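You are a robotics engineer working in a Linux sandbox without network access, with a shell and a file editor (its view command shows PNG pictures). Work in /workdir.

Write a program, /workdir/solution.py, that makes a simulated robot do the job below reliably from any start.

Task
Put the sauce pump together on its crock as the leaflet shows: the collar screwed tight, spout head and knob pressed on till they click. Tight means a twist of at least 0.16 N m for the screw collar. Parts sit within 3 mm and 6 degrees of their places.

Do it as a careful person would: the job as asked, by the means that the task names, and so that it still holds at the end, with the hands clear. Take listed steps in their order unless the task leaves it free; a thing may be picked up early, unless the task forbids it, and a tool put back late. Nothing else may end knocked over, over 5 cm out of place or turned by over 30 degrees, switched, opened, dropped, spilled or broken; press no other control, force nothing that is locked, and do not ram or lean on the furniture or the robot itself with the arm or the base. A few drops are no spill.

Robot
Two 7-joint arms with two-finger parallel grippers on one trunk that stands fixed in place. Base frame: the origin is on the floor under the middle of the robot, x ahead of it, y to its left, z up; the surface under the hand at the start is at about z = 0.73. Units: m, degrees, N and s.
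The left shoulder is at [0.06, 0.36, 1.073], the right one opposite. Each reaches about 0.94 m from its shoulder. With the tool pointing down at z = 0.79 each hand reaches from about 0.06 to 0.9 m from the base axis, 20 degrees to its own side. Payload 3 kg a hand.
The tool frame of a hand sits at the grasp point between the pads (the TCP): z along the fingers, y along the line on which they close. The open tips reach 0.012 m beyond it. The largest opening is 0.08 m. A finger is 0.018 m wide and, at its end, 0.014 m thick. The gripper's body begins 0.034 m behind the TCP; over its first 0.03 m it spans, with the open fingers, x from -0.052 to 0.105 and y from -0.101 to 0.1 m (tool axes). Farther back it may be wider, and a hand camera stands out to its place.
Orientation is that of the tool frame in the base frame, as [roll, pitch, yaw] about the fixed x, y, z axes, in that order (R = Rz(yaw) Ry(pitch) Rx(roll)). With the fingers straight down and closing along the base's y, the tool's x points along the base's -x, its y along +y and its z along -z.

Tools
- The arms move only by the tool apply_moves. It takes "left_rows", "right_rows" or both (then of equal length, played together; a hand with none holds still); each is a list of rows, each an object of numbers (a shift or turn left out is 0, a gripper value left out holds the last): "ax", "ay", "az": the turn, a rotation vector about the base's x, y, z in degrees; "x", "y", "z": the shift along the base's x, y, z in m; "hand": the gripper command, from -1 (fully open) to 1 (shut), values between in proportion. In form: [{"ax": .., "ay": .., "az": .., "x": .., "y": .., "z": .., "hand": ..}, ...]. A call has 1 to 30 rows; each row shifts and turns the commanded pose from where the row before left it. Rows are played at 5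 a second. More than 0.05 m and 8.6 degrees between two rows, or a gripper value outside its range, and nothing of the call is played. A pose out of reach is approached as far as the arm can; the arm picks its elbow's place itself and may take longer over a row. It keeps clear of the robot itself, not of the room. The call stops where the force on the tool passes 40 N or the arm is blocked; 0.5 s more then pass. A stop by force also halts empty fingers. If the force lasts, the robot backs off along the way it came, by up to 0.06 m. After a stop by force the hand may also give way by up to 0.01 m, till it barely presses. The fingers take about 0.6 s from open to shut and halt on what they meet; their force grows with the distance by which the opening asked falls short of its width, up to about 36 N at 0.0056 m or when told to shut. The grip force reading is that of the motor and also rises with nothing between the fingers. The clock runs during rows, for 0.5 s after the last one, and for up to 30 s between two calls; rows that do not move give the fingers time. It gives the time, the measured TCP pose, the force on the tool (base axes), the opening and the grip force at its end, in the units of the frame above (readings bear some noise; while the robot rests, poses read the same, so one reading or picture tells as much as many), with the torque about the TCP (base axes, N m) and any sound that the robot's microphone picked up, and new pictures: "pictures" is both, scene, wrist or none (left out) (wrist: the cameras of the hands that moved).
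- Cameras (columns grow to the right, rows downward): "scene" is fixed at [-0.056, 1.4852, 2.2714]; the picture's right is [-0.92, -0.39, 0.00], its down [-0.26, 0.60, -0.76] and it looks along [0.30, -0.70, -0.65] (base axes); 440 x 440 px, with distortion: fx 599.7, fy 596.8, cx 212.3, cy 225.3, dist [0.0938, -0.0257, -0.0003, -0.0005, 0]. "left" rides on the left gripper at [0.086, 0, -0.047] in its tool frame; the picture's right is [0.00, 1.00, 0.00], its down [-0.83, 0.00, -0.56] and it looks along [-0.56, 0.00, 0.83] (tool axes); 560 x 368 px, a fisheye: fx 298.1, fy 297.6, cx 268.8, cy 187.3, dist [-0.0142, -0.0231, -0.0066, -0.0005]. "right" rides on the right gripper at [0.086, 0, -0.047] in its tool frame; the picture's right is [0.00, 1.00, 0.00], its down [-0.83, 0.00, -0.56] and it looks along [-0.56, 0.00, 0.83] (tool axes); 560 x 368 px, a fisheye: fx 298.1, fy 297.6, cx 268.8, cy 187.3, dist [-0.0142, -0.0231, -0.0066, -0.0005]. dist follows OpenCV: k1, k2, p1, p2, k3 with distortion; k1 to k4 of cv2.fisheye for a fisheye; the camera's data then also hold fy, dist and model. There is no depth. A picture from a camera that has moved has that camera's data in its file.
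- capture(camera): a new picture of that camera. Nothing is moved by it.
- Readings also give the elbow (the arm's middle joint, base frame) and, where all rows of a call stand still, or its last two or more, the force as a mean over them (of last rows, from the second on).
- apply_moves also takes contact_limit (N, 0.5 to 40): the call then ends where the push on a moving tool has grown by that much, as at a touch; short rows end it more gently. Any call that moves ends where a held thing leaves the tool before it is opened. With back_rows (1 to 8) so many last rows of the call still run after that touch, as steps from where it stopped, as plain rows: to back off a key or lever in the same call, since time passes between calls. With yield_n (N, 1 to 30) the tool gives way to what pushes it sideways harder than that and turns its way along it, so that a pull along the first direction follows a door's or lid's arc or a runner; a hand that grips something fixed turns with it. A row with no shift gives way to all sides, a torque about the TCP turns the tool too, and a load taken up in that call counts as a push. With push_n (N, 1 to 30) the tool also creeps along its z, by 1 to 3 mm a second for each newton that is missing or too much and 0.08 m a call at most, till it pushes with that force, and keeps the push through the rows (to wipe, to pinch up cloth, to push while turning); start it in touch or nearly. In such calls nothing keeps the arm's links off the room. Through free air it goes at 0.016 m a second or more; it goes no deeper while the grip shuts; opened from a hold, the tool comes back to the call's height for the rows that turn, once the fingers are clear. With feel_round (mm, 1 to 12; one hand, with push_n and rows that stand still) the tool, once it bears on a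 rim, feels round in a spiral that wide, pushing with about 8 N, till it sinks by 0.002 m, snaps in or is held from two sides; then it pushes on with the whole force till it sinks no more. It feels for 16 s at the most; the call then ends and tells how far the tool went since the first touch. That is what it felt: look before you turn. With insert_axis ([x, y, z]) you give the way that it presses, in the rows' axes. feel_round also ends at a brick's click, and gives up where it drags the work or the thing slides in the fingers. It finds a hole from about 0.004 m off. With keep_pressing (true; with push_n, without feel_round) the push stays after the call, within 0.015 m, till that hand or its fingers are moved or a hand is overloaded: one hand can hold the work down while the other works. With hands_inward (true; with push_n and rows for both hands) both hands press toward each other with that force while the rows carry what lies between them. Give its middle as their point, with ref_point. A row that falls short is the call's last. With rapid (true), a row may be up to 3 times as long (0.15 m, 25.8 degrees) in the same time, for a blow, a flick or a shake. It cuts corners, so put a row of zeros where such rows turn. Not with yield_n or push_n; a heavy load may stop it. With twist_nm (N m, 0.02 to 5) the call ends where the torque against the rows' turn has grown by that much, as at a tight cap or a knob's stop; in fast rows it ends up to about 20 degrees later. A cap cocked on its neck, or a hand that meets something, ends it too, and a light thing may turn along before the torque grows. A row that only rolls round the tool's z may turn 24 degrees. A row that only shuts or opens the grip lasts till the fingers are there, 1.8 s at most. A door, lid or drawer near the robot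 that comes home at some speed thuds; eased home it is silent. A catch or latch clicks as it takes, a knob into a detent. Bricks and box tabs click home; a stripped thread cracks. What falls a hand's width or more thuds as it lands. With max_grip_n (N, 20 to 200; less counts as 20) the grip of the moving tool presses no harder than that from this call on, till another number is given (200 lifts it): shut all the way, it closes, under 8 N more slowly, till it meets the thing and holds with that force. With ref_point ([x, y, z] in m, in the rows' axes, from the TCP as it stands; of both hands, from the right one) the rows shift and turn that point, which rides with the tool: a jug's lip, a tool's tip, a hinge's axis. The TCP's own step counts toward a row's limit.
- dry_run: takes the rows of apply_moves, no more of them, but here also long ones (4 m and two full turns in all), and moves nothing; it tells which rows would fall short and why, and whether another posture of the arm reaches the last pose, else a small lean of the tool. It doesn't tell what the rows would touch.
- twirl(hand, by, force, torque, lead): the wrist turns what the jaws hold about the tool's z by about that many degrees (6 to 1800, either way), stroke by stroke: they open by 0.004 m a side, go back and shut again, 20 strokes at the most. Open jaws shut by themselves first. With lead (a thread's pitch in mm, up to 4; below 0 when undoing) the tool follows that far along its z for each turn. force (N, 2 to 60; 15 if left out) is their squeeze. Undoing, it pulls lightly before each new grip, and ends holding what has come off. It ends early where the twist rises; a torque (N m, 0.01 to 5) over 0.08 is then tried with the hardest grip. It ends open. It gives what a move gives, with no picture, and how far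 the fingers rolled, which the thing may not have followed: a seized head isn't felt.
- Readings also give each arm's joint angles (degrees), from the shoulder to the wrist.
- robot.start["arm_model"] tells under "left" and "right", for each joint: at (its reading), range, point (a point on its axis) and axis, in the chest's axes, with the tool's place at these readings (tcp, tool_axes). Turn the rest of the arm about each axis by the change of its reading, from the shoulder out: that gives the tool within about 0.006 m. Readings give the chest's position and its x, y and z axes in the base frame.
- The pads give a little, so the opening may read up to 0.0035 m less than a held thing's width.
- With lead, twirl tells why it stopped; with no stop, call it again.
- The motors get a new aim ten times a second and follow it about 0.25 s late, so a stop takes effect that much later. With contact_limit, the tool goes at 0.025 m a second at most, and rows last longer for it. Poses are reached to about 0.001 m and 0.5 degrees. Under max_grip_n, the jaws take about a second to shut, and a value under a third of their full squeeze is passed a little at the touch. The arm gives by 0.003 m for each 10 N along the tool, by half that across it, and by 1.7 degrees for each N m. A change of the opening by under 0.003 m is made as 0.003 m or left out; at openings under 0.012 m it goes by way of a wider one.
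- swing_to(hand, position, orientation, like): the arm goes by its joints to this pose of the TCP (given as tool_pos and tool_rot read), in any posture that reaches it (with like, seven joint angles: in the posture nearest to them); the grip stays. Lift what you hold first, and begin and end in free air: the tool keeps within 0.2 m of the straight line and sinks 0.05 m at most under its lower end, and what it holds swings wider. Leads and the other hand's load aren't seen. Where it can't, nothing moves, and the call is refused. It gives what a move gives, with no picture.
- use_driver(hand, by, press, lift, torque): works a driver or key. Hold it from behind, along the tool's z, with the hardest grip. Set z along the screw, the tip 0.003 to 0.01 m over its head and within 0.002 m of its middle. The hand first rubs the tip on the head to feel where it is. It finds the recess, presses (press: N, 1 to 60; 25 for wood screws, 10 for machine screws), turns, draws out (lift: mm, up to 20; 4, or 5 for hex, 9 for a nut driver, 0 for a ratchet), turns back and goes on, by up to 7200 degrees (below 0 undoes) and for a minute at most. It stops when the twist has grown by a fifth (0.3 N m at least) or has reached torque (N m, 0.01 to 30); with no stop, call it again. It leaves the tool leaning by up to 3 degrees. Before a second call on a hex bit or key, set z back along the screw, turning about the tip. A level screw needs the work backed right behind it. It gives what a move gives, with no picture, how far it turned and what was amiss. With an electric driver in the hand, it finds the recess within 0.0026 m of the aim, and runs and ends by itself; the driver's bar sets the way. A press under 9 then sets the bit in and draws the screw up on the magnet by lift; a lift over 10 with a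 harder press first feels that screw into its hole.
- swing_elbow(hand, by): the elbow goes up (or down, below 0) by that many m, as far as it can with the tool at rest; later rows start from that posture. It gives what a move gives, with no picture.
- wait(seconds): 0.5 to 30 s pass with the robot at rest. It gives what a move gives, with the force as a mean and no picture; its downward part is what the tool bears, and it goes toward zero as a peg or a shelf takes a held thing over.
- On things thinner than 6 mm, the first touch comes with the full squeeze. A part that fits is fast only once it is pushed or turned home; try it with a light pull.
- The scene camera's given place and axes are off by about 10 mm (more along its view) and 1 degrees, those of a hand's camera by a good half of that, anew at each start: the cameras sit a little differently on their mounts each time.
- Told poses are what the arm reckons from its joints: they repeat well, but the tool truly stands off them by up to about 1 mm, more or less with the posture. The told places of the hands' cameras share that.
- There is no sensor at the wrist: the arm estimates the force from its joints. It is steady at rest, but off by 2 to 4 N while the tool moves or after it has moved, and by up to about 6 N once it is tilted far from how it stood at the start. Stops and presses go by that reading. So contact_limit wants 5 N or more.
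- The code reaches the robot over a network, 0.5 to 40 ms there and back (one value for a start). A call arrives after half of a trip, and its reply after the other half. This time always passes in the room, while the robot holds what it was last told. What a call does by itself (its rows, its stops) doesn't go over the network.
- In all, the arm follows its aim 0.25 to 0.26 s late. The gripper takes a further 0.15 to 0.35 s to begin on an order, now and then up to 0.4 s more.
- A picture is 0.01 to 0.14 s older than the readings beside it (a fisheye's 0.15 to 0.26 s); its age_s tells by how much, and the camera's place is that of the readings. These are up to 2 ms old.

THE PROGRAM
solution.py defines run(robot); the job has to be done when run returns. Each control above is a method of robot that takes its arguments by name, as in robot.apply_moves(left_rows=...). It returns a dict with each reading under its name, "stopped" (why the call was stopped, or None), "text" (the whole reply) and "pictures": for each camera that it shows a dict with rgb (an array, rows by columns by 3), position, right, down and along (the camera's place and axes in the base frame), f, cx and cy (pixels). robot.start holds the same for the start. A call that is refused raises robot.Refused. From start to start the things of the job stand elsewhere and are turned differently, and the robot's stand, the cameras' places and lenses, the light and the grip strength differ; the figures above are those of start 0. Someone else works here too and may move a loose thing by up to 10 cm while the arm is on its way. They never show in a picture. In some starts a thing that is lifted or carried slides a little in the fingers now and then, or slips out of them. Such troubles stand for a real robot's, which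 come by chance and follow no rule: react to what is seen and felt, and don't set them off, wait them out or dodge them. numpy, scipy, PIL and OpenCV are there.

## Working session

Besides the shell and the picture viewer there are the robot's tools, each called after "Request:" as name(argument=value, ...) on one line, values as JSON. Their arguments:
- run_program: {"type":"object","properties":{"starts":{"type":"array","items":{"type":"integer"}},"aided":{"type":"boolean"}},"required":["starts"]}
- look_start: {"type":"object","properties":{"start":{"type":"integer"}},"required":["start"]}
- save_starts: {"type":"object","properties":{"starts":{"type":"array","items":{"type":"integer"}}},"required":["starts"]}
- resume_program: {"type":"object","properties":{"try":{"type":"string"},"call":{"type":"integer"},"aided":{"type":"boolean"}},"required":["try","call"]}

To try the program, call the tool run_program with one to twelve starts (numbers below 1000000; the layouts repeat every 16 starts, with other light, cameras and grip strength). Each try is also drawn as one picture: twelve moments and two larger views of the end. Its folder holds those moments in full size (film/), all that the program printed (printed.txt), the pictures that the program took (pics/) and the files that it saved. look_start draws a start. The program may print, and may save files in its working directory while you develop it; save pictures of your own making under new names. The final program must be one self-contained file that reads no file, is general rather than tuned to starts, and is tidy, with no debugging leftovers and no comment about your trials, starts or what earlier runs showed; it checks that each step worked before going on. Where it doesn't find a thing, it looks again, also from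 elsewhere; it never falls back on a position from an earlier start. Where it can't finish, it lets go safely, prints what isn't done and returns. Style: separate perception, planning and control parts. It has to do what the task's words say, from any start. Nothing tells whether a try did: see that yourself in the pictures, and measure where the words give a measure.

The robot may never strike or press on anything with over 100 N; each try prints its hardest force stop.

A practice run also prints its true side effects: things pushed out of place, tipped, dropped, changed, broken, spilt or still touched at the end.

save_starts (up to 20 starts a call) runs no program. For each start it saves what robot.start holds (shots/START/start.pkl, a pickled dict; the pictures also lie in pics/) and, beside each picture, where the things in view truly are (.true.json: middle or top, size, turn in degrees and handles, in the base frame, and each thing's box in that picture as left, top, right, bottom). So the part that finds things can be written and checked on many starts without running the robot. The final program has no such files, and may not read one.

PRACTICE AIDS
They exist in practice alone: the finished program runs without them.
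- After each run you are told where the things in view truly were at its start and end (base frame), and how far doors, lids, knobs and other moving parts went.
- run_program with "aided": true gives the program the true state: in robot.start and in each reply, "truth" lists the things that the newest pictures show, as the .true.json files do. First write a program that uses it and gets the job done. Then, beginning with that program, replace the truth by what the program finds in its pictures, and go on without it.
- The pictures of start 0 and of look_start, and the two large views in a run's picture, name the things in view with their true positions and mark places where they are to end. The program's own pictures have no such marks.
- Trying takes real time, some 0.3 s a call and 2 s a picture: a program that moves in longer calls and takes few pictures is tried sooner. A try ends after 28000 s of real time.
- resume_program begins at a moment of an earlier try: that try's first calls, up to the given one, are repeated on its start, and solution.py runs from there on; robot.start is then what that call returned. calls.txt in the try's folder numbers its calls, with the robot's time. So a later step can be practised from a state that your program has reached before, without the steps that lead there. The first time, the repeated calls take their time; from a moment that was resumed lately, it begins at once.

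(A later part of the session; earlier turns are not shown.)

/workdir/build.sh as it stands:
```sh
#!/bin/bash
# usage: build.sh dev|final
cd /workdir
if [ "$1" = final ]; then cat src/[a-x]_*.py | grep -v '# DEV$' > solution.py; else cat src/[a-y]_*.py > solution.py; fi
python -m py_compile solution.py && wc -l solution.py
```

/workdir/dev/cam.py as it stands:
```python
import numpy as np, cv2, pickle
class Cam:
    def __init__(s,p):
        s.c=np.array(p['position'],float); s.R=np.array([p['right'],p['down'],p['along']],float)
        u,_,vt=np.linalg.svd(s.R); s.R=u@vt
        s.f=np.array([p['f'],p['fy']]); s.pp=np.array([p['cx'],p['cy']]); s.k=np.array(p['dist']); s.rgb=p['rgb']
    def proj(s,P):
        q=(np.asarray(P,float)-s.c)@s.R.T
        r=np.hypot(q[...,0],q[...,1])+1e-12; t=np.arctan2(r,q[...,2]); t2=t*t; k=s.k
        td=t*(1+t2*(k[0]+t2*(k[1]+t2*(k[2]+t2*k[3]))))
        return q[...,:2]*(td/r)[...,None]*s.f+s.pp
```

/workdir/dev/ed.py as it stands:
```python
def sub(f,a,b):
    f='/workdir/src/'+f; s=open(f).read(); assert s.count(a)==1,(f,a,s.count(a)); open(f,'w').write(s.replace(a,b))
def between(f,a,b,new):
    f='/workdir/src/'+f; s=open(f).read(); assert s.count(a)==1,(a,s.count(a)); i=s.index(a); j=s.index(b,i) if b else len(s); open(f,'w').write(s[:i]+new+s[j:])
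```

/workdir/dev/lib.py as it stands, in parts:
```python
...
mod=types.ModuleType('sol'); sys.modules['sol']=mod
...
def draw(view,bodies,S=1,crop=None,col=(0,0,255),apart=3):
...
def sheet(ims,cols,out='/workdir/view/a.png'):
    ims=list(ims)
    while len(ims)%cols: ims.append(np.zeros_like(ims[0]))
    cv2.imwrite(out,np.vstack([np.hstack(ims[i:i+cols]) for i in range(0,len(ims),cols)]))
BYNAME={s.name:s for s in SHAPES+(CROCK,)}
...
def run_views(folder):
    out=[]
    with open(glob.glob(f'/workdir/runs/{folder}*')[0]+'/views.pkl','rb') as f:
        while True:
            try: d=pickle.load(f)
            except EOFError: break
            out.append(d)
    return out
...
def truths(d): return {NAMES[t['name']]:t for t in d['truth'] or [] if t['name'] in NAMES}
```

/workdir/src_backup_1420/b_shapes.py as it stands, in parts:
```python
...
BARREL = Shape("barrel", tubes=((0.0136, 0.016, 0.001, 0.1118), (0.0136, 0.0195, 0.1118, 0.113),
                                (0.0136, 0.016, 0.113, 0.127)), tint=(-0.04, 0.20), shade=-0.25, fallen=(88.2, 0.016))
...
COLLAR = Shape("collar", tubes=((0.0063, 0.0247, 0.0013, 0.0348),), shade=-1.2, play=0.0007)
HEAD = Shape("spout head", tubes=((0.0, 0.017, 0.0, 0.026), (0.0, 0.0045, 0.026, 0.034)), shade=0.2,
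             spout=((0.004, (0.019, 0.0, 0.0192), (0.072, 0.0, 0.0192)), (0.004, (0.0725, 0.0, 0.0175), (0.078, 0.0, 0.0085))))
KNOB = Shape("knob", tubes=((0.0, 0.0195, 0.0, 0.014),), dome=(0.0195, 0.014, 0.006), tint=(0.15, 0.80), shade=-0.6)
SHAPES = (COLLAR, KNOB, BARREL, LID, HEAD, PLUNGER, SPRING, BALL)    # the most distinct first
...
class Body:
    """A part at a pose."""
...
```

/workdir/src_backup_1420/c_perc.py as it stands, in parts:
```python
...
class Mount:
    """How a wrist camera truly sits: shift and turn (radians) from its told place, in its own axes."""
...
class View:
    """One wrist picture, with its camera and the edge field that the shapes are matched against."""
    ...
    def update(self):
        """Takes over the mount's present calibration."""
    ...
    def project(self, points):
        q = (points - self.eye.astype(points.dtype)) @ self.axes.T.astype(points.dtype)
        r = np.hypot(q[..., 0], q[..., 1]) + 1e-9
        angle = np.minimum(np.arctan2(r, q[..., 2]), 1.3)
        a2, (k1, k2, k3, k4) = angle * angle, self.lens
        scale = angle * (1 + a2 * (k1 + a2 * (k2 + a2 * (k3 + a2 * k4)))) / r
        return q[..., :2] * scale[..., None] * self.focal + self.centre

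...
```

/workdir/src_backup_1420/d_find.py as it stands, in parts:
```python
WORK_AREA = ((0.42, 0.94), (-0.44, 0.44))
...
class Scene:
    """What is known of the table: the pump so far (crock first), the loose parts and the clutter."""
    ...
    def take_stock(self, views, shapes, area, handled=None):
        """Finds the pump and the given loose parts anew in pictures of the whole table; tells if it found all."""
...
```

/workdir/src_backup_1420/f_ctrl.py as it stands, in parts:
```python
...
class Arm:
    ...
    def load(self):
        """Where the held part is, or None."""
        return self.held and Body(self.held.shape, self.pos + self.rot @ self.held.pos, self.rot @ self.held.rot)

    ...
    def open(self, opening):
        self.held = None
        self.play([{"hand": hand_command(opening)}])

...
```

```bash
cd /workdir && ./build.sh dev && cat dev/brief.sh && cat dev/fallen.py && cat dev/lib.py
```

```text
1997 solution.py
#!/bin/bash
# short report of runs
for d in "$@"; do echo "== $d"; grep -h "bore\|stroke.*[0-9] [0-9-]* [0-9-]*$\|True 0\|twist\|seated\|snap \|SETB\|MOVED\|ADOPT\|UNRE\|SLIP\|ADJUST\|TRUTH\|short.*True\|TAKE.*\[\|Trace\|stopped\|thud\|crack" $d/trace.txt | grep -v "seated 0.[5-9]. dz -\?0" | cut -c1-${W:-170}; done
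from lib import *
mod.trace=lambda *a:None
CASES={'2':('029_start2','032_start2'),'7':('029_start7','033_start7'),'9':('029_start9','034_start9'),'112':('026_start112',None)}
def case(k):
    a,b=CASES[k]; A=run_views(a); B=run_views(b) if b else [d for d in A if d['call']>224][:12]
    M={}
    for d in A[12:]:
        m=M.setdefault(d['arm'],Mount()); m.__dict__.update(d['mount'])
    mk=lambda d:View(d['pic'],M[d['arm']],d['pos'],d['rot'],d['width'])
    T={}
    for d in B: T.update(truths(d))
    return [mk(d) for d in A[:12]],[mk(d) for d in B[:12]],T
if __name__=='__main__':
    ims=[]
    for k,shapes in (('2',(COLLAR,HEAD,KNOB)),('7',(COLLAR,KNOB,HEAD)),('9',(COLLAR,BARREL))):
        old,new,T=case(k)
        for s in shapes:
            p=np.array(T[s]['centre']); print(k,s.name,T[s]['tilt'],T[s]['yaw'])
            vs=sorted((v for v in new if 40<v.project(p)[0]<520 and 30<v.project(p)[1]<320 and v.usable[int(v.project(p)[1]),int(v.project(p)[0])]),key=lambda v:np.linalg.norm(v.eye-p))[:4]
            for v in vs:
                c=v.project(p); h=45 if s is not BARREL else 90; ims.append(draw(v,[],180//(2*h),(int(c[0])-h,int(c[1])-h,int(c[0])+h,int(c[1])+h)))
            ims+=[np.zeros_like(ims[0])]*(4-len(vs))
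    sheet(ims,8)
import sys,glob,pickle,time,os
import numpy as np, cv2
ns={'__name__':'sol'}
import types
mod=types.ModuleType('sol'); sys.modules['sol']=mod
src=''.join(open(f).read() for f in sorted(glob.glob('/workdir/src/[a-y]_*.py')))
open('/tmp/sol_cat.py','w').write(src)
exec(compile(src,'/tmp/sol_cat.py','exec'),mod.__dict__)
globals().update({k:v for k,v in mod.__dict__.items() if not k.startswith('__')})
NAMES={'sauce crock':CROCK,'crock lid':LID,'pump barrel':BARREL,'valve ball':BALL,'pump spring':SPRING,'pump plunger':PLUNGER,'screw collar':COLLAR,'spout head':HEAD,'push knob':KNOB}
def true_body(t):
    s=NAMES[t['name']]; p=np.array([*t['centre'][:2],t['foot_top_z'][0]]); R=turn('z',t['yaw']-90)
    if s is HEAD: p-=0.0325*R[:,0]
    return Body(s,p,R)
def rotm(r): return Rotation.from_euler('xyz',r,degrees=True).as_matrix()
def survey(f):
    d=pickle.load(open(f,'rb')); M={'left':Mount(),'right':Mount()}
    V=[View(v['pic'],M[v['arm']],np.array(v['pos']),rotm(v['rot']),v['width']) for v in d['views']]
    T={NAMES[t['name']].name:true_body(t) for t in d['truth'] if t['name'] in NAMES}
    return V,M,T,d
SURV=sorted(glob.glob('/workdir/runs/01[45]_*/survey.pkl'),key=lambda f:int(f.split('start')[1].split('/')[0]))
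def draw(view,bodies,S=1,crop=None,col=(0,0,255),apart=3):
    im=cv2.resize(np.clip(view.rgb,0,255).astype('u1')[...,::-1],None,fx=S,fy=S,interpolation=cv2.INTER_CUBIC)
    m=cv2.resize(view.usable,None,fx=S,fy=S,interpolation=cv2.INTER_NEAREST); e=cv2.morphologyEx(m,cv2.MORPH_GRADIENT,np.ones((2,2)))>0; im[e]=(255,128,0)
    for b in bodies:
        for u in view.edges_of(b,apart,hiders=bodies)[1]:
            x,y=((u+.5)*S).astype(int)
            if 0<=x<im.shape[1] and 0<=y<im.shape[0]: im[y:y+1+(S>2),x:x+1+(S>2)]=col
    if crop is not None:
        x0,y0,x1,y1=[int(c*S) for c in crop]; im=cv2.copyMakeBorder(im,600,600,600,600,0)[y0+600:y1+600,x0+600:x1+600]
    return np.ascontiguousarray(im[::-1,::-1])
def sheet(ims,cols,out='/workdir/view/a.png'):
    ims=list(ims)
    while len(ims)%cols: ims.append(np.zeros_like(ims[0]))
    cv2.imwrite(out,np.vstack([np.hstack(ims[i:i+cols]) for i in range(0,len(ims),cols)]))
BYNAME={s.name:s for s in SHAPES+(CROCK,)}
def stock(f):
    V,M,T,d=survey(f); m,b=pickle.load(open(f.replace('survey.pkl','stock.pkl'),'rb'))
    for k in M: M[k].__dict__.update(m[k])
    for v in V: v.update()
    return V,M,T,{n:Body(BYNAME[n],*x) for n,x in b.items()},d
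def zoom(v,b,bodies,S=4,half=40):
    c=v.project(b.at(b.shape.height/2)); return draw(v,bodies,S,(int(c[0])-half,int(c[1])-half,int(c[0])+half,int(c[1])+half))
def inview(v,b):
    c=v.project(b.at(b.shape.height/2)); return 30<c[0]<530 and 20<c[1]<320 and v.usable[int(c[1]),int(c[0])]

def run_views(folder):
    out=[]
    with open(glob.glob(f'/workdir/runs/{folder}*')[0]+'/views.pkl','rb') as f:
        while True:
            try: d=pickle.load(f)
            except EOFError: break
            out.append(d)
    return out
def mkview(d,load=True):
    m=Mount(); m.__dict__.update(d['mount']); h=d["held"]; return View(d["pic"],m,d["pos"],d["rot"],d["width"],Body(BYNAME[h[0]],d["pos"]+d["rot"]@h[1],d["rot"]@h[2]) if h and load else None)
def truths(d): return {NAMES[t['name']]:t for t in d['truth'] or [] if t['name'] in NAMES}
```

Request:
run_program(starts=[200,201,202,203,204,205,206,207], aided=false)

```text
start 200: the program ran to its end; ended at 707 s after 421 calls; force stops 0; side effects: none; picture: runs/035_start200/film.png
truly, at the start (base frame, m): sauce crock middle [0.656, -0.032, 0.782], turned -140.0 degrees; crock lid middle [0.728, 0.134, 0.744], turned 148.0 degrees; pump barrel middle [0.79, -0.137, 0.794], turned 163.0 degrees; valve ball middle [0.532, -0.081, 0.739], turned 30.0 degrees; pump spring middle [0.605, 0.169, 0.76], turned 44.0 degrees; pump plunger middle [0.512, -0.005, 0.774], turned 42.0 degrees; screw collar middle [0.579, 0.094, 0.747], turned -85.0 degrees; spout head middle [0.684, -0.222, 0.747], turned 143.0 degrees; push knob middle [0.494, 0.182, 0.74], turned -172.0 degrees; crank grip middle [0.6, 0.325, 0.752], turned -90.0 degrees; crank nut middle [0.67, 0.325, 0.741], turned -90.0 degrees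; churn crank middle [0.55, 0.435, 0.753], turned -90.0 degrees; can lid middle [0.65, 0.43, 0.743], turned -90.0 degrees; small parts board middle [0.55, -0.188, 0.742], turned -90.0 degrees; churn bridge middle [0.65, 0.54, 0.737], turned 0.0 degrees; leaflet middle [0.935, -0.069, 0.863], turned -88.0 degrees
truly, at the end (base frame, m): sauce crock middle [0.659, -0.03, 0.782], turned -147.0 degrees; crock lid middle [0.66, -0.031, 0.842], turned 117.0 degrees; pump plunger middle [0.659, -0.031, 0.874], turned -26.0 degrees; screw collar middle [0.66, -0.031, 0.859], turned -110.0 degrees; spout head middle [0.642, -0.004, 0.924], turned -148.0 degrees; push knob middle [0.659, -0.031, 0.942], turned 62.0 degrees; tier spacer middle [0.54, -0.528, 0.738], turned -90.0 degrees; churn crank middle [0.55, 0.435, 0.753], turned -90.0 degrees; large tier middle [0.56, -0.397, 0.743], turned -90.0 degrees; tier spacer middle [0.54, -0.608, 0.738], turned -90.0 degrees; crank grip middle [0.6, 0.325, 0.752], turned -90.0 degrees; can lid middle [0.65, 0.43, 0.743], turned -90.0 degrees; churn bridge middle [0.65, 0.54, 0.737], turned 0.0 degrees
Setback: the knob isn't where it was
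The pump is put together.

start 201: the program ran to its end; ended at 643 s after 378 calls; force stops 0; side effects: none; picture: runs/035_start201/film.png
truly, at the start (base frame, m): sauce crock middle [0.596, -0.046, 0.782], turned 99.0 degrees; crock lid middle [0.641, 0.145, 0.744], turned -7.0 degrees; pump barrel middle [0.664, -0.256, 0.794], turned -133.0 degrees; valve ball middle [0.573, -0.297, 0.739], turned 53.0 degrees; pump spring middle [0.697, -0.196, 0.76], turned -57.0 degrees; pump plunger middle [0.77, -0.2, 0.774], turned -57.0 degrees; screw collar middle [0.708, 0.002, 0.747], turned 175.0 degrees; spout head middle [0.775, -0.107, 0.747], turned 82.0 degrees; push knob middle [0.528, 0.164, 0.74], turned -75.0 degrees; small parts board middle [0.55, -0.187, 0.742], turned -90.0 degrees; large tier middle [0.56, -0.397, 0.743], turned -90.0 degrees; fountain basin middle [0.73, -0.382, 0.745], turned -90.0 degrees; crank grip middle [0.6, 0.325, 0.752], turned -90.0 degrees; crank nut middle [0.67, 0.325, 0.741], turned -90.0 degrees; tier spacer middle [0.54, -0.527, 0.738], turned -90.0 degrees; fountain base middle [0.69, -0.567, 0.772], turned -90.0 degrees
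truly, at the end (base frame, m): sauce crock middle [0.6, -0.047, 0.782], turned 93.0 degrees; crock lid middle [0.6, -0.047, 0.842], turned -24.0 degrees; pump plunger middle [0.601, -0.047, 0.874], turned -69.0 degrees; screw collar middle [0.6, -0.047, 0.859], turned 162.0 degrees; spout head middle [0.633, -0.046, 0.923], turned 92.0 degrees; push knob middle [0.601, -0.047, 0.942], turned -122.0 degrees; tier spacer middle [0.54, -0.527, 0.738], turned -90.0 degrees; churn crank middle [0.55, 0.435, 0.753], turned -90.0 degrees; large tier middle [0.56, -0.397, 0.743], turned -90.0 degrees; tier spacer middle [0.54, -0.607, 0.738], turned -90.0 degrees; crank grip middle [0.6, 0.325, 0.752], turned -90.0 degrees; can lid middle [0.65, 0.43, 0.743], turned -90.0 degrees; churn bridge middle [0.65, 0.54, 0.737], turned 0.0 degrees
The pump is put together.

start 202: the program ran to its end; ended at 677 s after 398 calls; force stops 0; side effects: none; picture: runs/035_start202/film.png
truly, at the start (base frame, m): sauce crock middle [0.552, -0.03, 0.782], turned -97.0 degrees; crock lid middle [0.662, 0.128, 0.744], turned 80.0 degrees; pump barrel middle [0.696, -0.212, 0.794], turned 116.0 degrees; valve ball middle [0.673, -0.053, 0.739], turned -161.0 degrees; pump spring middle [0.755, -0.109, 0.76], turned 95.0 degrees; pump plunger middle [0.754, -0.19, 0.774], turned -170.0 degrees; screw collar middle [0.536, 0.15, 0.747], turned 61.0 degrees; spout head middle [0.763, 0.008, 0.747], turned 175.0 degrees; push knob middle [0.521, 0.08, 0.74], turned -180.0 degrees; crank grip middle [0.6, 0.325, 0.752], turned -90.0 degrees; crank nut middle [0.67, 0.325, 0.741], turned -90.0 degrees; can lid middle [0.65, 0.43, 0.743], turned -90.0 degrees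; small parts board middle [0.55, -0.188, 0.742], turned -90.0 degrees; churn crank middle [0.55, 0.435, 0.753], turned -90.0 degrees; large tier middle [0.56, -0.397, 0.743], turned -90.0 degrees; churn bridge middle [0.65, 0.54, 0.737], turned 0.0 degrees
truly, at the end (base frame, m): sauce crock middle [0.555, -0.032, 0.782], turned -101.0 degrees; crock lid middle [0.555, -0.032, 0.842], turned 71.0 degrees; pump plunger middle [0.555, -0.032, 0.874], turned -164.0 degrees; screw collar middle [0.555, -0.032, 0.859], turned 45.0 degrees; spout head middle [0.523, -0.026, 0.924], turned -101.0 degrees; push knob middle [0.555, -0.032, 0.942], turned -149.0 degrees; tier spacer middle [0.54, -0.528, 0.738], turned -90.0 degrees; churn crank middle [0.55, 0.435, 0.753], turned -90.0 degrees; large tier middle [0.56, -0.397, 0.743], turned -90.0 degrees; tier spacer middle [0.54, -0.608, 0.738], turned -90.0 degrees; crank grip middle [0.6, 0.325, 0.752], turned -90.0 degrees; can lid middle [0.65, 0.43, 0.743], turned -90.0 degrees; churn bridge middle [0.65, 0.54, 0.737], turned 0.0 degrees
The pump is put together.

start 203: the program ran to its end; ended at 639 s after 379 calls; force stops 0; side effects: none; picture: runs/035_start203/film.png
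truly, at the start (base frame, m): sauce crock middle [0.534, 0.069, 0.782], turned 82.0 degrees; crock lid middle [0.754, 0.132, 0.744], turned 101.0 degrees; pump barrel middle [0.773, -0.108, 0.794], turned 67.0 degrees; valve ball middle [0.715, -0.003, 0.739], turned -176.0 degrees; pump spring middle [0.612, -0.053, 0.76], turned 30.0 degrees; pump plunger middle [0.589, -0.307, 0.774], turned -49.0 degrees; screw collar middle [0.633, -0.149, 0.747], turned -6.0 degrees; spout head middle [0.507, -0.064, 0.747], turned -169.0 degrees; push knob middle [0.629, 0.189, 0.74], turned -43.0 degrees; crank grip middle [0.6, 0.325, 0.752], turned -90.0 degrees; crank nut middle [0.67, 0.325, 0.741], turned -90.0 degrees; churn crank middle [0.55, 0.435, 0.753], turned -90.0 degrees; small parts board middle [0.55, -0.188, 0.742], turned -90.0 degrees; large tier middle [0.56, -0.397, 0.743], turned -90.0 degrees; can lid middle [0.65, 0.43, 0.743], turned -90.0 degrees; fountain basin middle [0.73, -0.383, 0.745], turned -90.0 degrees
truly, at the end (base frame, m): sauce crock middle [0.533, 0.067, 0.782], turned 81.0 degrees; crock lid middle [0.533, 0.067, 0.842], turned 70.0 degrees; pump plunger middle [0.533, 0.067, 0.874], turned -59.0 degrees; screw collar middle [0.533, 0.067, 0.859], turned 5.0 degrees; spout head middle [0.565, 0.061, 0.923], turned 80.0 degrees; push knob middle [0.533, 0.067, 0.942], turned -174.0 degrees; tier spacer middle [0.54, -0.528, 0.738], turned -90.0 degrees; churn crank middle [0.55, 0.435, 0.753], turned -90.0 degrees; large tier middle [0.56, -0.397, 0.743], turned -90.0 degrees; tier spacer middle [0.54, -0.608, 0.738], turned -90.0 degrees; crank grip middle [0.6, 0.325, 0.752], turned -90.0 degrees; can lid middle [0.65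, 0.43, 0.743], turned -90.0 degrees; churn bridge middle [0.65, 0.54, 0.737], turned 0.0 degrees
The pump is put together.

start 204: the program ran to its end; ended at 624 s after 381 calls; force stops 0; side effects: none; picture: runs/035_start204/film.png
truly, at the start (base frame, m): sauce crock middle [0.662, 0.138, 0.782], turned -27.0 degrees; crock lid middle [0.655, 0.295, 0.744], turned 105.0 degrees; pump barrel middle [0.767, 0.016, 0.794], turned -104.0 degrees; valve ball middle [0.51, 0.055, 0.739], turned -91.0 degrees; pump spring middle [0.743, -0.051, 0.76], turned -133.0 degrees; pump plunger middle [0.627, -0.085, 0.774], turned -87.0 degrees; screw collar middle [0.659, -0.011, 0.747], turned -36.0 degrees; spout head middle [0.51, 0.131, 0.747], turned -59.0 degrees; push knob middle [0.491, 0.266, 0.74], turned -36.0 degrees; large tier middle [0.56, -0.247, 0.743], turned -90.0 degrees; fountain basin middle [0.73, -0.232, 0.745], turned -90.0 degrees; small parts board middle [0.55, -0.037, 0.742], turned -90.0 degrees; crank grip middle [0.6, 0.475, 0.752], turned -90.0 degrees; tier spacer middle [0.54, -0.377, 0.738], turned -90.0 degrees; fountain base middle [0.69, -0.417, 0.772], turned -90.0 degrees; crank nut middle [0.67, 0.475, 0.741], turned -90.0 degrees
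truly, at the end (base frame, m): sauce crock middle [0.665, 0.137, 0.782], turned -31.0 degrees; crock lid middle [0.666, 0.136, 0.842], turned 79.0 degrees; pump plunger middle [0.666, 0.136, 0.874], turned -135.0 degrees; screw collar middle [0.666, 0.136, 0.859], turned -42.0 degrees; spout head middle [0.649, 0.108, 0.923], turned -31.0 degrees; push knob middle [0.666, 0.136, 0.942], turned -90.0 degrees; tier spacer middle [0.54, -0.457, 0.738], turned -90.0 degrees; tier spacer middle [0.54, -0.377, 0.738], turned -90.0 degrees; crank grip middle [0.6, 0.475, 0.752], turned -90.0 degrees; churn crank middle [0.55, 0.585, 0.753], turned -90.0 degrees; crank nut middle [0.67, 0.475, 0.741], turned -90.0 degrees; can lid middle [0.65, 0.58, 0.743], turned -90.0 degrees; large tier middle [0.56, -0.247, 0.743], turned -90.0 degrees
The pump is put together.

start 205: the program ran to its end; ended at 696 s after 400 calls; force stops 0; side effects: none; picture: runs/035_start205/film.png
truly, at the start (base frame, m): sauce crock middle [0.598, 0.127, 0.782], turned 6.0 degrees; crock lid middle [0.686, 0.276, 0.744], turned 46.0 degrees; pump barrel middle [0.698, 0.106, 0.794], turned 103.0 degrees; valve ball middle [0.61, -0.099, 0.739], turned 149.0 degrees; pump spring middle [0.613, 0.011, 0.76], turned 21.0 degrees; pump plunger middle [0.754, -0.076, 0.774], turned -152.0 degrees; screw collar middle [0.541, 0.319, 0.747], turned -1.0 degrees; spout head middle [0.73, -0.017, 0.747], turned 85.0 degrees; push knob middle [0.538, 0.238, 0.74], turned 116.0 degrees; crank grip middle [0.6, 0.475, 0.752], turned -90.0 degrees; small parts board middle [0.55, -0.038, 0.742], turned -90.0 degrees; churn crank middle [0.55, 0.585, 0.753], turned -90.0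 degrees; crank nut middle [0.67, 0.475, 0.741], turned -90.0 degrees; large tier middle [0.56, -0.247, 0.743], turned -90.0 degrees; can lid middle [0.65, 0.58, 0.743], turned -90.0 degrees; fountain basin middle [0.73, -0.233, 0.745], turned -90.0 degrees
truly, at the end (base frame, m): sauce crock middle [0.6, 0.126, 0.782], turned 4.0 degrees; crock lid middle [0.599, 0.125, 0.842], turned 23.0 degrees; pump plunger middle [0.599, 0.125, 0.874], turned -174.0 degrees; screw collar middle [0.599, 0.125, 0.86], turned 5.0 degrees; spout head middle [0.601, 0.093, 0.923], turned 4.0 degrees; push knob middle [0.599, 0.125, 0.942], turned 107.0 degrees; tier spacer middle [0.54, -0.458, 0.738], turned -90.0 degrees; tier spacer middle [0.54, -0.378, 0.738], turned -90.0 degrees; crank grip middle [0.6, 0.475, 0.752], turned -90.0 degrees; churn crank middle [0.55, 0.585, 0.753], turned -90.0 degrees; can lid middle [0.65, 0.58, 0.743], turned -90.0 degrees; crank nut middle [0.67, 0.475, 0.741], turned -90.0 degrees; large tier middle [0.56, -0.247, 0.743], turned -90.0 degrees
The pump is put together.

start 206: the program ran to its end; ended at 687 s after 420 calls; force stops 0; side effects: none; picture: runs/035_start206/film.png
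truly, at the start (base frame, m): sauce crock middle [0.702, 0.1, 0.782], turned -93.0 degrees; crock lid middle [0.785, 0.265, 0.744], turned -49.0 degrees; pump barrel middle [0.537, -0.107, 0.794], turned -67.0 degrees; valve ball middle [0.553, 0.267, 0.739], turned 91.0 degrees; pump spring middle [0.763, -0.002, 0.76], turned -119.0 degrees; pump plunger middle [0.727, -0.087, 0.774], turned -138.0 degrees; screw collar middle [0.635, 0.211, 0.747], turned -22.0 degrees; spout head middle [0.809, 0.118, 0.747], turned -171.0 degrees; push knob middle [0.61, 0.292, 0.74], turned -21.0 degrees; large tier middle [0.61, -0.247, 0.743], turned -90.0 degrees; crank grip middle [0.65, 0.475, 0.752], turned -90.0 degrees; fountain basin middle [0.78, -0.233, 0.745], turned -90.0 degrees; small parts board middle [0.6, -0.038, 0.742], turned -90.0 degrees; tier spacer middle [0.59, -0.378, 0.738], turned -90.0 degrees; crank nut middle [0.72, 0.475, 0.741], turned -90.0 degrees; fountain base middle [0.74, -0.417, 0.772], turned -90.0 degrees
truly, at the end (base frame, m): sauce crock middle [0.677, 0.129, 0.782], turned -105.0 degrees; crock lid middle [0.676, 0.128, 0.842], turned -71.0 degrees; pump plunger middle [0.677, 0.129, 0.874], turned 156.0 degrees; screw collar middle [0.676, 0.128, 0.859], turned 138.0 degrees; spout head middle [0.645, 0.137, 0.923], turned -105.0 degrees; push knob middle [0.677, 0.129, 0.942], turned 94.0 degrees; tier spacer middle [0.59, -0.458, 0.738], turned -90.0 degrees; tier spacer middle [0.59, -0.378, 0.738], turned -90.0 degrees; churn crank middle [0.6, 0.585, 0.753], turned -90.0 degrees; crank grip middle [0.65, 0.475, 0.752], turned -90.0 degrees
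The pump is put together.

start 207: the program ran to its end; ended at 658 s after 409 calls; force stops 0; side effects: none; picture: runs/035_start207/film.png
truly, at the start (base frame, m): sauce crock middle [0.721, -0.011, 0.782], turned -62.0 degrees; crock lid middle [0.727, 0.157, 0.744], turned -103.0 degrees; pump barrel middle [0.735, -0.214, 0.794], turned -124.0 degrees; valve ball middle [0.643, -0.128, 0.739], turned -86.0 degrees; pump spring middle [0.6, 0.07, 0.76], turned -64.0 degrees; pump plunger middle [0.838, -0.267, 0.774], turned 19.0 degrees; screw collar middle [0.501, -0.037, 0.747], turned 76.0 degrees; spout head middle [0.739, -0.142, 0.747], turned -77.0 degrees; push knob middle [0.613, 0.132, 0.74], turned -43.0 degrees; crank grip middle [0.6, 0.325, 0.752], turned -90.0 degrees; crank nut middle [0.67, 0.325, 0.741], turned -90.0 degrees; small parts board middle [0.55, -0.188, 0.742], turned -90.0 degrees; can lid middle [0.65, 0.43, 0.743], turned -90.0 degrees; large tier middle [0.56, -0.397, 0.743], turned -90.0 degrees; churn crank middle [0.55, 0.435, 0.753], turned -90.0 degrees; fountain basin middle [0.73, -0.383, 0.745], turned -90.0 degrees
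truly, at the end (base frame, m): sauce crock middle [0.721, -0.011, 0.782], turned -65.0 degrees; crock lid middle [0.721, -0.01, 0.842], turned -140.0 degrees; pump plunger middle [0.72, -0.01, 0.874], turned -154.0 degrees; screw collar middle [0.721, -0.01, 0.859], turned 45.0 degrees; spout head middle [0.691, -0.023, 0.924], turned -66.0 degrees; push knob middle [0.72, -0.01, 0.942], turned -71.0 degrees; tier spacer middle [0.54, -0.528, 0.738], turned -90.0 degrees; churn crank middle [0.55, 0.435, 0.753], turned -90.0 degrees; large tier middle [0.56, -0.397, 0.743], turned -90.0 degrees; tier spacer middle [0.54, -0.608, 0.738], turned -90.0 degrees; crank grip middle [0.6, 0.325, 0.752], turned -90.0 degrees; can lid middle [0.65, 0.43, 0.743], turned -90.0 degrees; churn bridge middle [0.65, 0.54, 0.737], turned 0.0 degrees
The pump is put together.
```

```bash
cd /workdir && for d in runs/035_*; do echo "== $d"; grep -h "stroke.*True\|snap \|SETB\|SLIP\|ADOPT\|bore" $d/trace.txt | cut -c1-150; done | head -90
```

```text
== runs/035_start200
  bore ball -0.161
  bore ball 0.276
  bore spring -0.13
  bore spring 0.314
  stroke 84 124.5 True 0.8859 4 8 9 23 31 35 30 33 38 45
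  snap ['heard: snap'] 0.014 0.0074 0.0113 [-1.8 -1.7 -1.2] [-2.5 -3.6 12.7]
SETBACK the knob isn't where it was
  snap ['heard: snap'] 0.008 0.0013 0.0052 [-1.7  0.1  5.6] [-1.6  0.7 16.3]
== runs/035_start201
  bore ball -0.087
  bore ball 0.294
  bore spring -0.128
  bore spring 0.245
  stroke 84 124.5 True 0.8855 -2 11 17 25 24 31 29 32 54 53
  snap ['heard: snap'] 0.007 0.0055 0.0099 [-1.4 -1.1  7.1] [-1.4  0.5  9. ]
  snap ['heard: snap'] 0.007 0.0011 0.0049 [-0.6 -0.4  4.6] [-2.8 -0.5 16.7]
== runs/035_start202
  bore ball -0.1
  bore ball 0.261
  bore spring -0.107
  bore spring 0.316
     ADOPTED collar [ 0.5543 -0.0287  0.9297] lean 0 #187
     ADOPTED collar [ 0.5539 -0.0277  0.93  ] lean 0 #194
  stroke 84 124.5 True 0.8835 11 14 12 21 33 34 33 39 46
  snap ['heard: snap'] 0.009 0.0051 0.0103 [ 0.9 -0.8 -3.1] [ 1.8 -2.7  5.4]
  snap ['heard: snap'] 0.01 0.0017 0.0049 [0.6 2.1 1.9] [-0.5  2.9 16.9]
== runs/035_start203
     ADOPTED barrel [0.5355 0.0729 0.8776] lean 0 #74
  bore ball -0.068
  bore ball 0.522
  bore spring -0.16
     ADOPTED spring [0.536  0.0727 0.8974] lean 1 #132
  bore spring 0.305
  stroke 84 142.5 True 0.8852 -11 -13 -11 -5 4 19 15 31 43 33 37 45
     ADOPTED spout  [0.5309 0.0662 0.9455] lean 3 #308
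     ADOPTED spout  [0.5339 0.0661 0.928 ] lean 2 #310
  snap ['heard: snap'] 0.006 0.0046 0.0101 [-1.5 -0.4  8.3] [-0.9 -0.7  9.7]
  snap ['heard: snap'] 0.007 0.0013 0.0038 [-1.   0.8  5. ] [-2.8  1.  16.9]
== runs/035_start204
  bore ball -0.187
  bore ball 0.514
  bore spring -0.144
  bore spring 0.107
  stroke 84 127.5 True 0.8836 15 16 11 17 33 37 30 33 45 47
  snap ['heard: snap'] 0.011 0.0059 0.0099 [-0.1 -1.2 -0.8] [-0.1 -1.2 10. ]
  snap ['heard: snap'] 0.007 0.0013 0.0052 [ 0.5 -2.1  6.9] [-1.8 -1.6 17.2]
== runs/035_start205
  bore ball -0.242
  bore ball 0.467
  bore spring -0.203
  bore spring 0.089
  stroke 84 106.5 True 0.8833 33 34 27 38 32 31 36
  snap ['heard: snap'] 0.01 0.0054 0.0097 [-1.   2.6 -0.6] [-1.8  2.9  7.4]
  snap ['heard: snap'] 0.008 0.0016 0.0055 [-0.3  1.9 -1.2] [-1.2  3.1 15.7]
== runs/035_start206
  bore ball -0.211
     ADOPTED ball [0.6848 0.1297 0.8988] lean 0 #108
  bore ball 0.497
  bore spring -0.107
  bore spring 0.208
     ADOPTED collar [0.6839 0.1326 0.9439] lean 1 #219
     ADOPTED collar [0.6833 0.1319 0.9286] lean 1 #221
  stroke 84 157.5 True 0.8847 -21 -4 -22 -14 11 11 14 15 30 31 20 28 30 26 23 38
  snap ['heard: snap'] 0.009 0.0059 0.0097 [0.4 0.1 6.2] [ 0.1  0.3 14.1]
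  snap ['heard: snap'] 0.007 0.0009 0.0054 [ 0.2 -0.1  7.4] [-1.4 -0.7 17. ]
== runs/035_start207
  bore ball -0.093
  bore ball 0.245
  bore spring -0.062
     ADOPTED spring [ 0.7224 -0.0118  0.8851] lean 0 #136
  bore spring 0.257
  stroke 84 151.5 True 0.8834 -13 -10 1 3 4 16 24 20 36 31 22 27 30 27 27 34
     ADOPTED spout  [ 0.7211 -0.009   0.9433] lean 0 #338
  snap ['heard: snap'] 0.01 0.0059 0.0101 [-1.9  0.9  5.6] [-1.2  1.4 11.4]
  snap ['heard: snap'] 0.009 0.0011 0.005 [-2.7  1.2  6.2] [-3.6  0.1 18.5]
```

View /workdir/runs/035_start206/film.png

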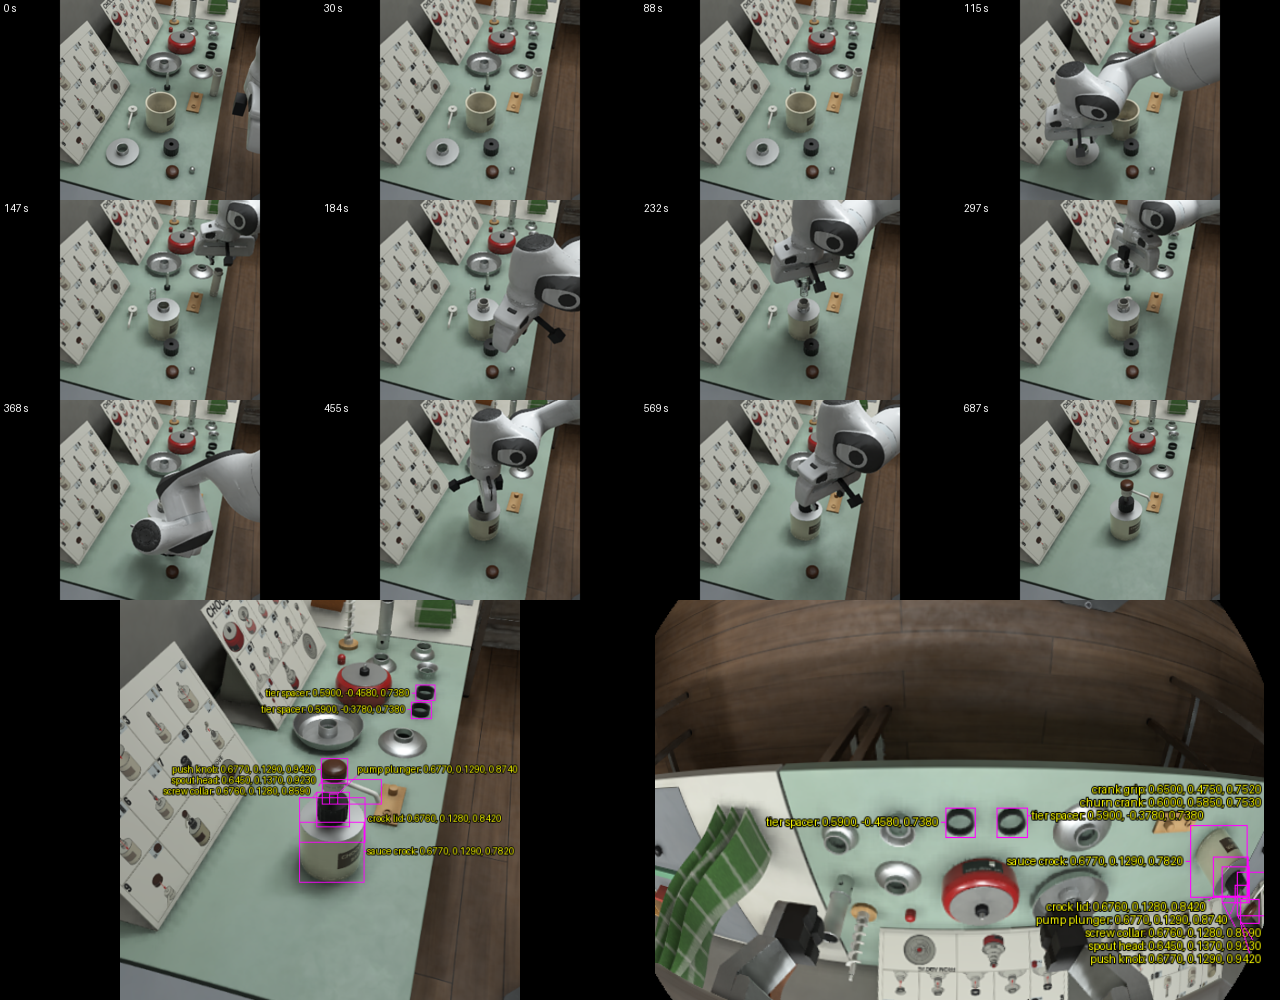

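```bash
cd /workdir/dev && cat z_drops.py && cat handov.py | head -40 && python - <<'EOF'
from ed import *
sub('/workdir/dev/fallen.py',"for d in A[12:]:","for d in A[12:]+B[12:]:")
EOF
rm -f ../view/a.png; python fallen.py
```

```text
def _drops(self):
    self.attempt(self.recover, None)
    rng = np.random.default_rng(int(self.arm.pos[0] * 1e5 + self.scene.pump[0].pos[0] * 1e5))
    for step in sorted(STEPS, key=lambda s: s.shape.fallen is not None or s.shape is BALL):
        for height, speed in ((0.05, 0.0), (0.14, 0.0), (0.14, 0.036)):
            def drop():
                body = self.scene.loose[step.shape]
                found = next((f for f in self.planner.grasps(step, body, self.arm.side) if f), None)
                if not found: raise Setback("no grasp")
                _, side, pose = found[0]
                real, Job.rise = Job.rise, lambda s, least=0.0: None if s.arm.held else real(s, least)
                try: self.take(Transfer(step, side, pose, pose, 0))
                finally: Job.rise = real
                arm, start = self.arm, self.arm.pose
                way = turn("z", rng.uniform(0, 360))[:, 0] * speed
                arm.move(start.shifted(height * UP))
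                if speed: arm.move(start.shifted(height * UP - 4 * way))
                arm.held = None
                rows = as_rows([np.r_[way, 0, 0, 0]] * (5 if speed else 1)); rows[1 if speed else 0]["hand"] = hand_command(step.width + 0.012)
                arm.play(rows); self.rise(1.0); arm.robot.wait(seconds=3); arm.look()
                arm.robot.capture(camera="scene")
                t = TRUTH[step.shape]
                trace("DROP", step.shape.name, height, speed, "moved", ((np.array(t["centre"]) - body.middle) * 1000).round(), "tilt", t["tilt"], t["foot_top_z"])
                if t["tilt"] > 3 or t["foot_top_z"][0] > 0.732 or t["foot_top_z"][0] < 0.7: raise Setback("fell over")
                p = np.array([*t["centre"][:2], TABLE]); R = turn("z", t["yaw"] - 90)
                self.scene.loose[step.shape] = Body(step.shape, p - 0.0325 * R[:, 0] * (step.shape is HEAD), R)
            if self.attempt(drop):
                self.scene.loose.pop(step.shape, None); self.arm.open(0.08); self.rise(1.0)
                break
    return []
Job.run = _drops
import sys; sys.path.insert(0,'dev')
from cam import *
out=[]
for k in (0,2,4):
    d=pickle.load(open(f'runs/004_start13/hand{k}.pkl','rb')); p,R=pickle.load(open(f'runs/004_start13/hand{k}_other.pk','rb'))
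    c=Cam(d['pic']); S=4
    im=cv2.resize(c.rgb[...,::-1],None,fx=S,fy=S,interpolation=cv2.INTER_CUBIC)
    for a in np.arange(-0.12,0.121,0.02):
        for z in np.arange(-0.26,0.03,0.02):
            P=p+R@(np.array([a,0,z]) if k==0 else np.array([0,a,z]))
            u=(c.proj(P)+.5)*S
            cv2.circle(im,tuple(u.astype(int)),4 if abs(a)<1e-6 and abs(z)<1e-6 else 2,(0,0,255) if (abs(round(z*100))%10==0 or abs(round(a*100))%10==0) else (0,200,0),-1)
    out.append(im[0:290*S,160*S:420*S][::-1,::-1] if False else im[(368-290)*S:,130*S:400*S][::-1,::-1])
cv2.imwrite('view/a.png',np.hstack(out[:2]))
2 collar 180 76.0
2 spout head 90 -104.0
2 knob 0 28.0
7 collar 180 107.0
7 knob 180 -63.0
7 spout head 146 -102.0Traceback (most recent call last):
  File "<stdin>", line 2, in <module>
  File "/workdir/dev/ed.py", line 2, in sub
    f='/workdir/src/'+f; s=open(f).read(); assert s.count(a)==1,(f,a,s.count(a)); open(f,'w').write(s.replace(a,b))
                           ~~~~^^^
FileNotFoundError: [Errno 2] No such file or directory: '/workdir/src//workdir/dev/fallen.py'
Traceback (most recent call last):
  File "/workdir/dev/fallen.py", line 16, in <module>
    old,new,T=case(k)
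              ~~~~^^^
  File "/workdir/dev/fallen.py", line 12, in case
    return [mk(d) for d in A[:12]],[mk(d) for d in B[:12]],T
            ~~^^^
  File "/workdir/dev/fallen.py", line 9, in <lambda>
    mk=lambda d:View(d['pic'],M[d['arm']],d['pos'],d['rot'],d['width'])
                              ~^^^^^^^^^^
KeyError: 'left'
```

```bash
cd /workdir/dev && cat ed.py && sed -i 's/for d in A\[12:\]:/for d in A[12:]+B[12:]:/' fallen.py && ls ../runs | grep -E "^(029|03[1-4]|026|027|028)" | tr '\n' ' '; python - <<'EOF'
from lib import *
for r in ('029_start9','034_start9','032_start2','033_start7'):
    A=run_views(r); print(r,len(A),''.join(d['arm'][0] for d in A))
EOF
```

```text
def sub(f,a,b):
    f='/workdir/src/'+f; s=open(f).read(); assert s.count(a)==1,(f,a,s.count(a)); open(f,'w').write(s.replace(a,b))
def between(f,a,b,new):
    f='/workdir/src/'+f; s=open(f).read(); assert s.count(a)==1,(a,s.count(a)); i=s.index(a); j=s.index(b,i) if b else len(s); open(f,'w').write(s[:i]+new+s[j:])
026_start109 026_start112 027_start109 028_start109 029_start2 029_start7 029_start9 031_start121 031_start126 031_start127 031_start128 032_start2 033_start7 034_start9 029_start9 63 llllllrrrrrrrrrrrrrrrrrrrrrrrrrrrrrrrrrrrrrrrrrrrrrrrrrrrrrrrrr
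034_start9 12 llllllrrrrrr
032_start2 12 llllllrrrrrr
033_start7 12 llllllrrrrrr
```

```bash
cd /workdir/dev && cat > fallen.py <<'EOF'
from lib import *
mod.trace=lambda *a:None
CASES={'2':('029_start2','032_start2'),'7':('029_start7','033_start7'),'9':('029_start9','034_start9'),'112':('026_start112',None)}
def case(k):
    a,b=CASES[k]; A=run_views(a); B=run_views(b) if b else [d for d in A if d['call']>224][:12]
    M={'left':Mount(),'right':Mount()}
    mk=lambda d:View(d['pic'],M[d['arm']],d['pos'],d['rot'],d['width'])
    f=f'/tmp/case_{k}.pkl'
    if not os.path.exists(f):
        s=Scene(); s.take_stock([mk(d) for d in A[:12]],SHAPES,WORK_AREA)
        pickle.dump(({k:m.__dict__ for k,m in M.items()},{b.shape.name:(b.pos,b.rot) for b in s.bodies()}),open(f,'wb'))
    m,bodies=pickle.load(open(f,'rb'))
    for k in M: M[k].__dict__.update(m[k])
    T={}
    for d in B: T.update(truths(d))
    return [mk(d) for d in A[:12]],[mk(d) for d in B[:12]],T,{BYNAME[n]:Body(BYNAME[n],*x) for n,x in bodies.items()}
if __name__=='__main__':
    ims=[]
    for k,shapes in (('2',(COLLAR,HEAD,KNOB)),('7',(COLLAR,KNOB,HEAD)),('9',(COLLAR,BARREL))):
        old,new,T,_=case(k)
        for s in shapes:
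            p=np.array(T[s]['centre']); print(k,s.name,T[s]['tilt'],T[s]['yaw'],p,T[s]['foot_top_z'])
            vs=sorted((v for v in new if 40<v.project(p)[0]<520 and 30<v.project(p)[1]<320 and v.usable[int(v.project(p)[1]),int(v.project(p)[0])]),key=lambda v:np.linalg.norm(v.eye-p))[:4]
            for v in vs:
                c=v.project(p); h=45 if s is not BARREL else 90; ims.append(draw(v,[],180//(2*h),(int(c[0])-h,int(c[1])-h,int(c[0])+h,int(c[1])+h)))
            ims+=[np.zeros_like(ims[0])]*(4-len(vs))
    sheet(ims,8)
EOF
rm -f ../view/a.png; time python fallen.py
```

```text
2 collar 180 76.0 [0.611 0.276 0.747] [0.73, 0.765]
2 spout head 90 -104.0 [ 0.706 -0.138  0.742] [0.717, 0.766]
2 knob 0 28.0 [ 0.55  -0.011  0.74 ] [0.73, 0.75]
7 collar 180 107.0 [0.547 0.156 0.747] [0.73, 0.765]
7 knob 180 -63.0 [0.582 0.243 0.74 ] [0.73, 0.75]
7 spout head 146 -102.0 [ 0.725 -0.053  0.741] [0.709, 0.773]
9 collar 90 101.0 [0.742 0.007 0.756] [0.724, 0.787]
9 barrel 68 -158.0 [ 0.672 -0.301  0.768] [0.72, 0.815]
real	2m36.308s
user	2m45.297s
sys	0m1.296s
```

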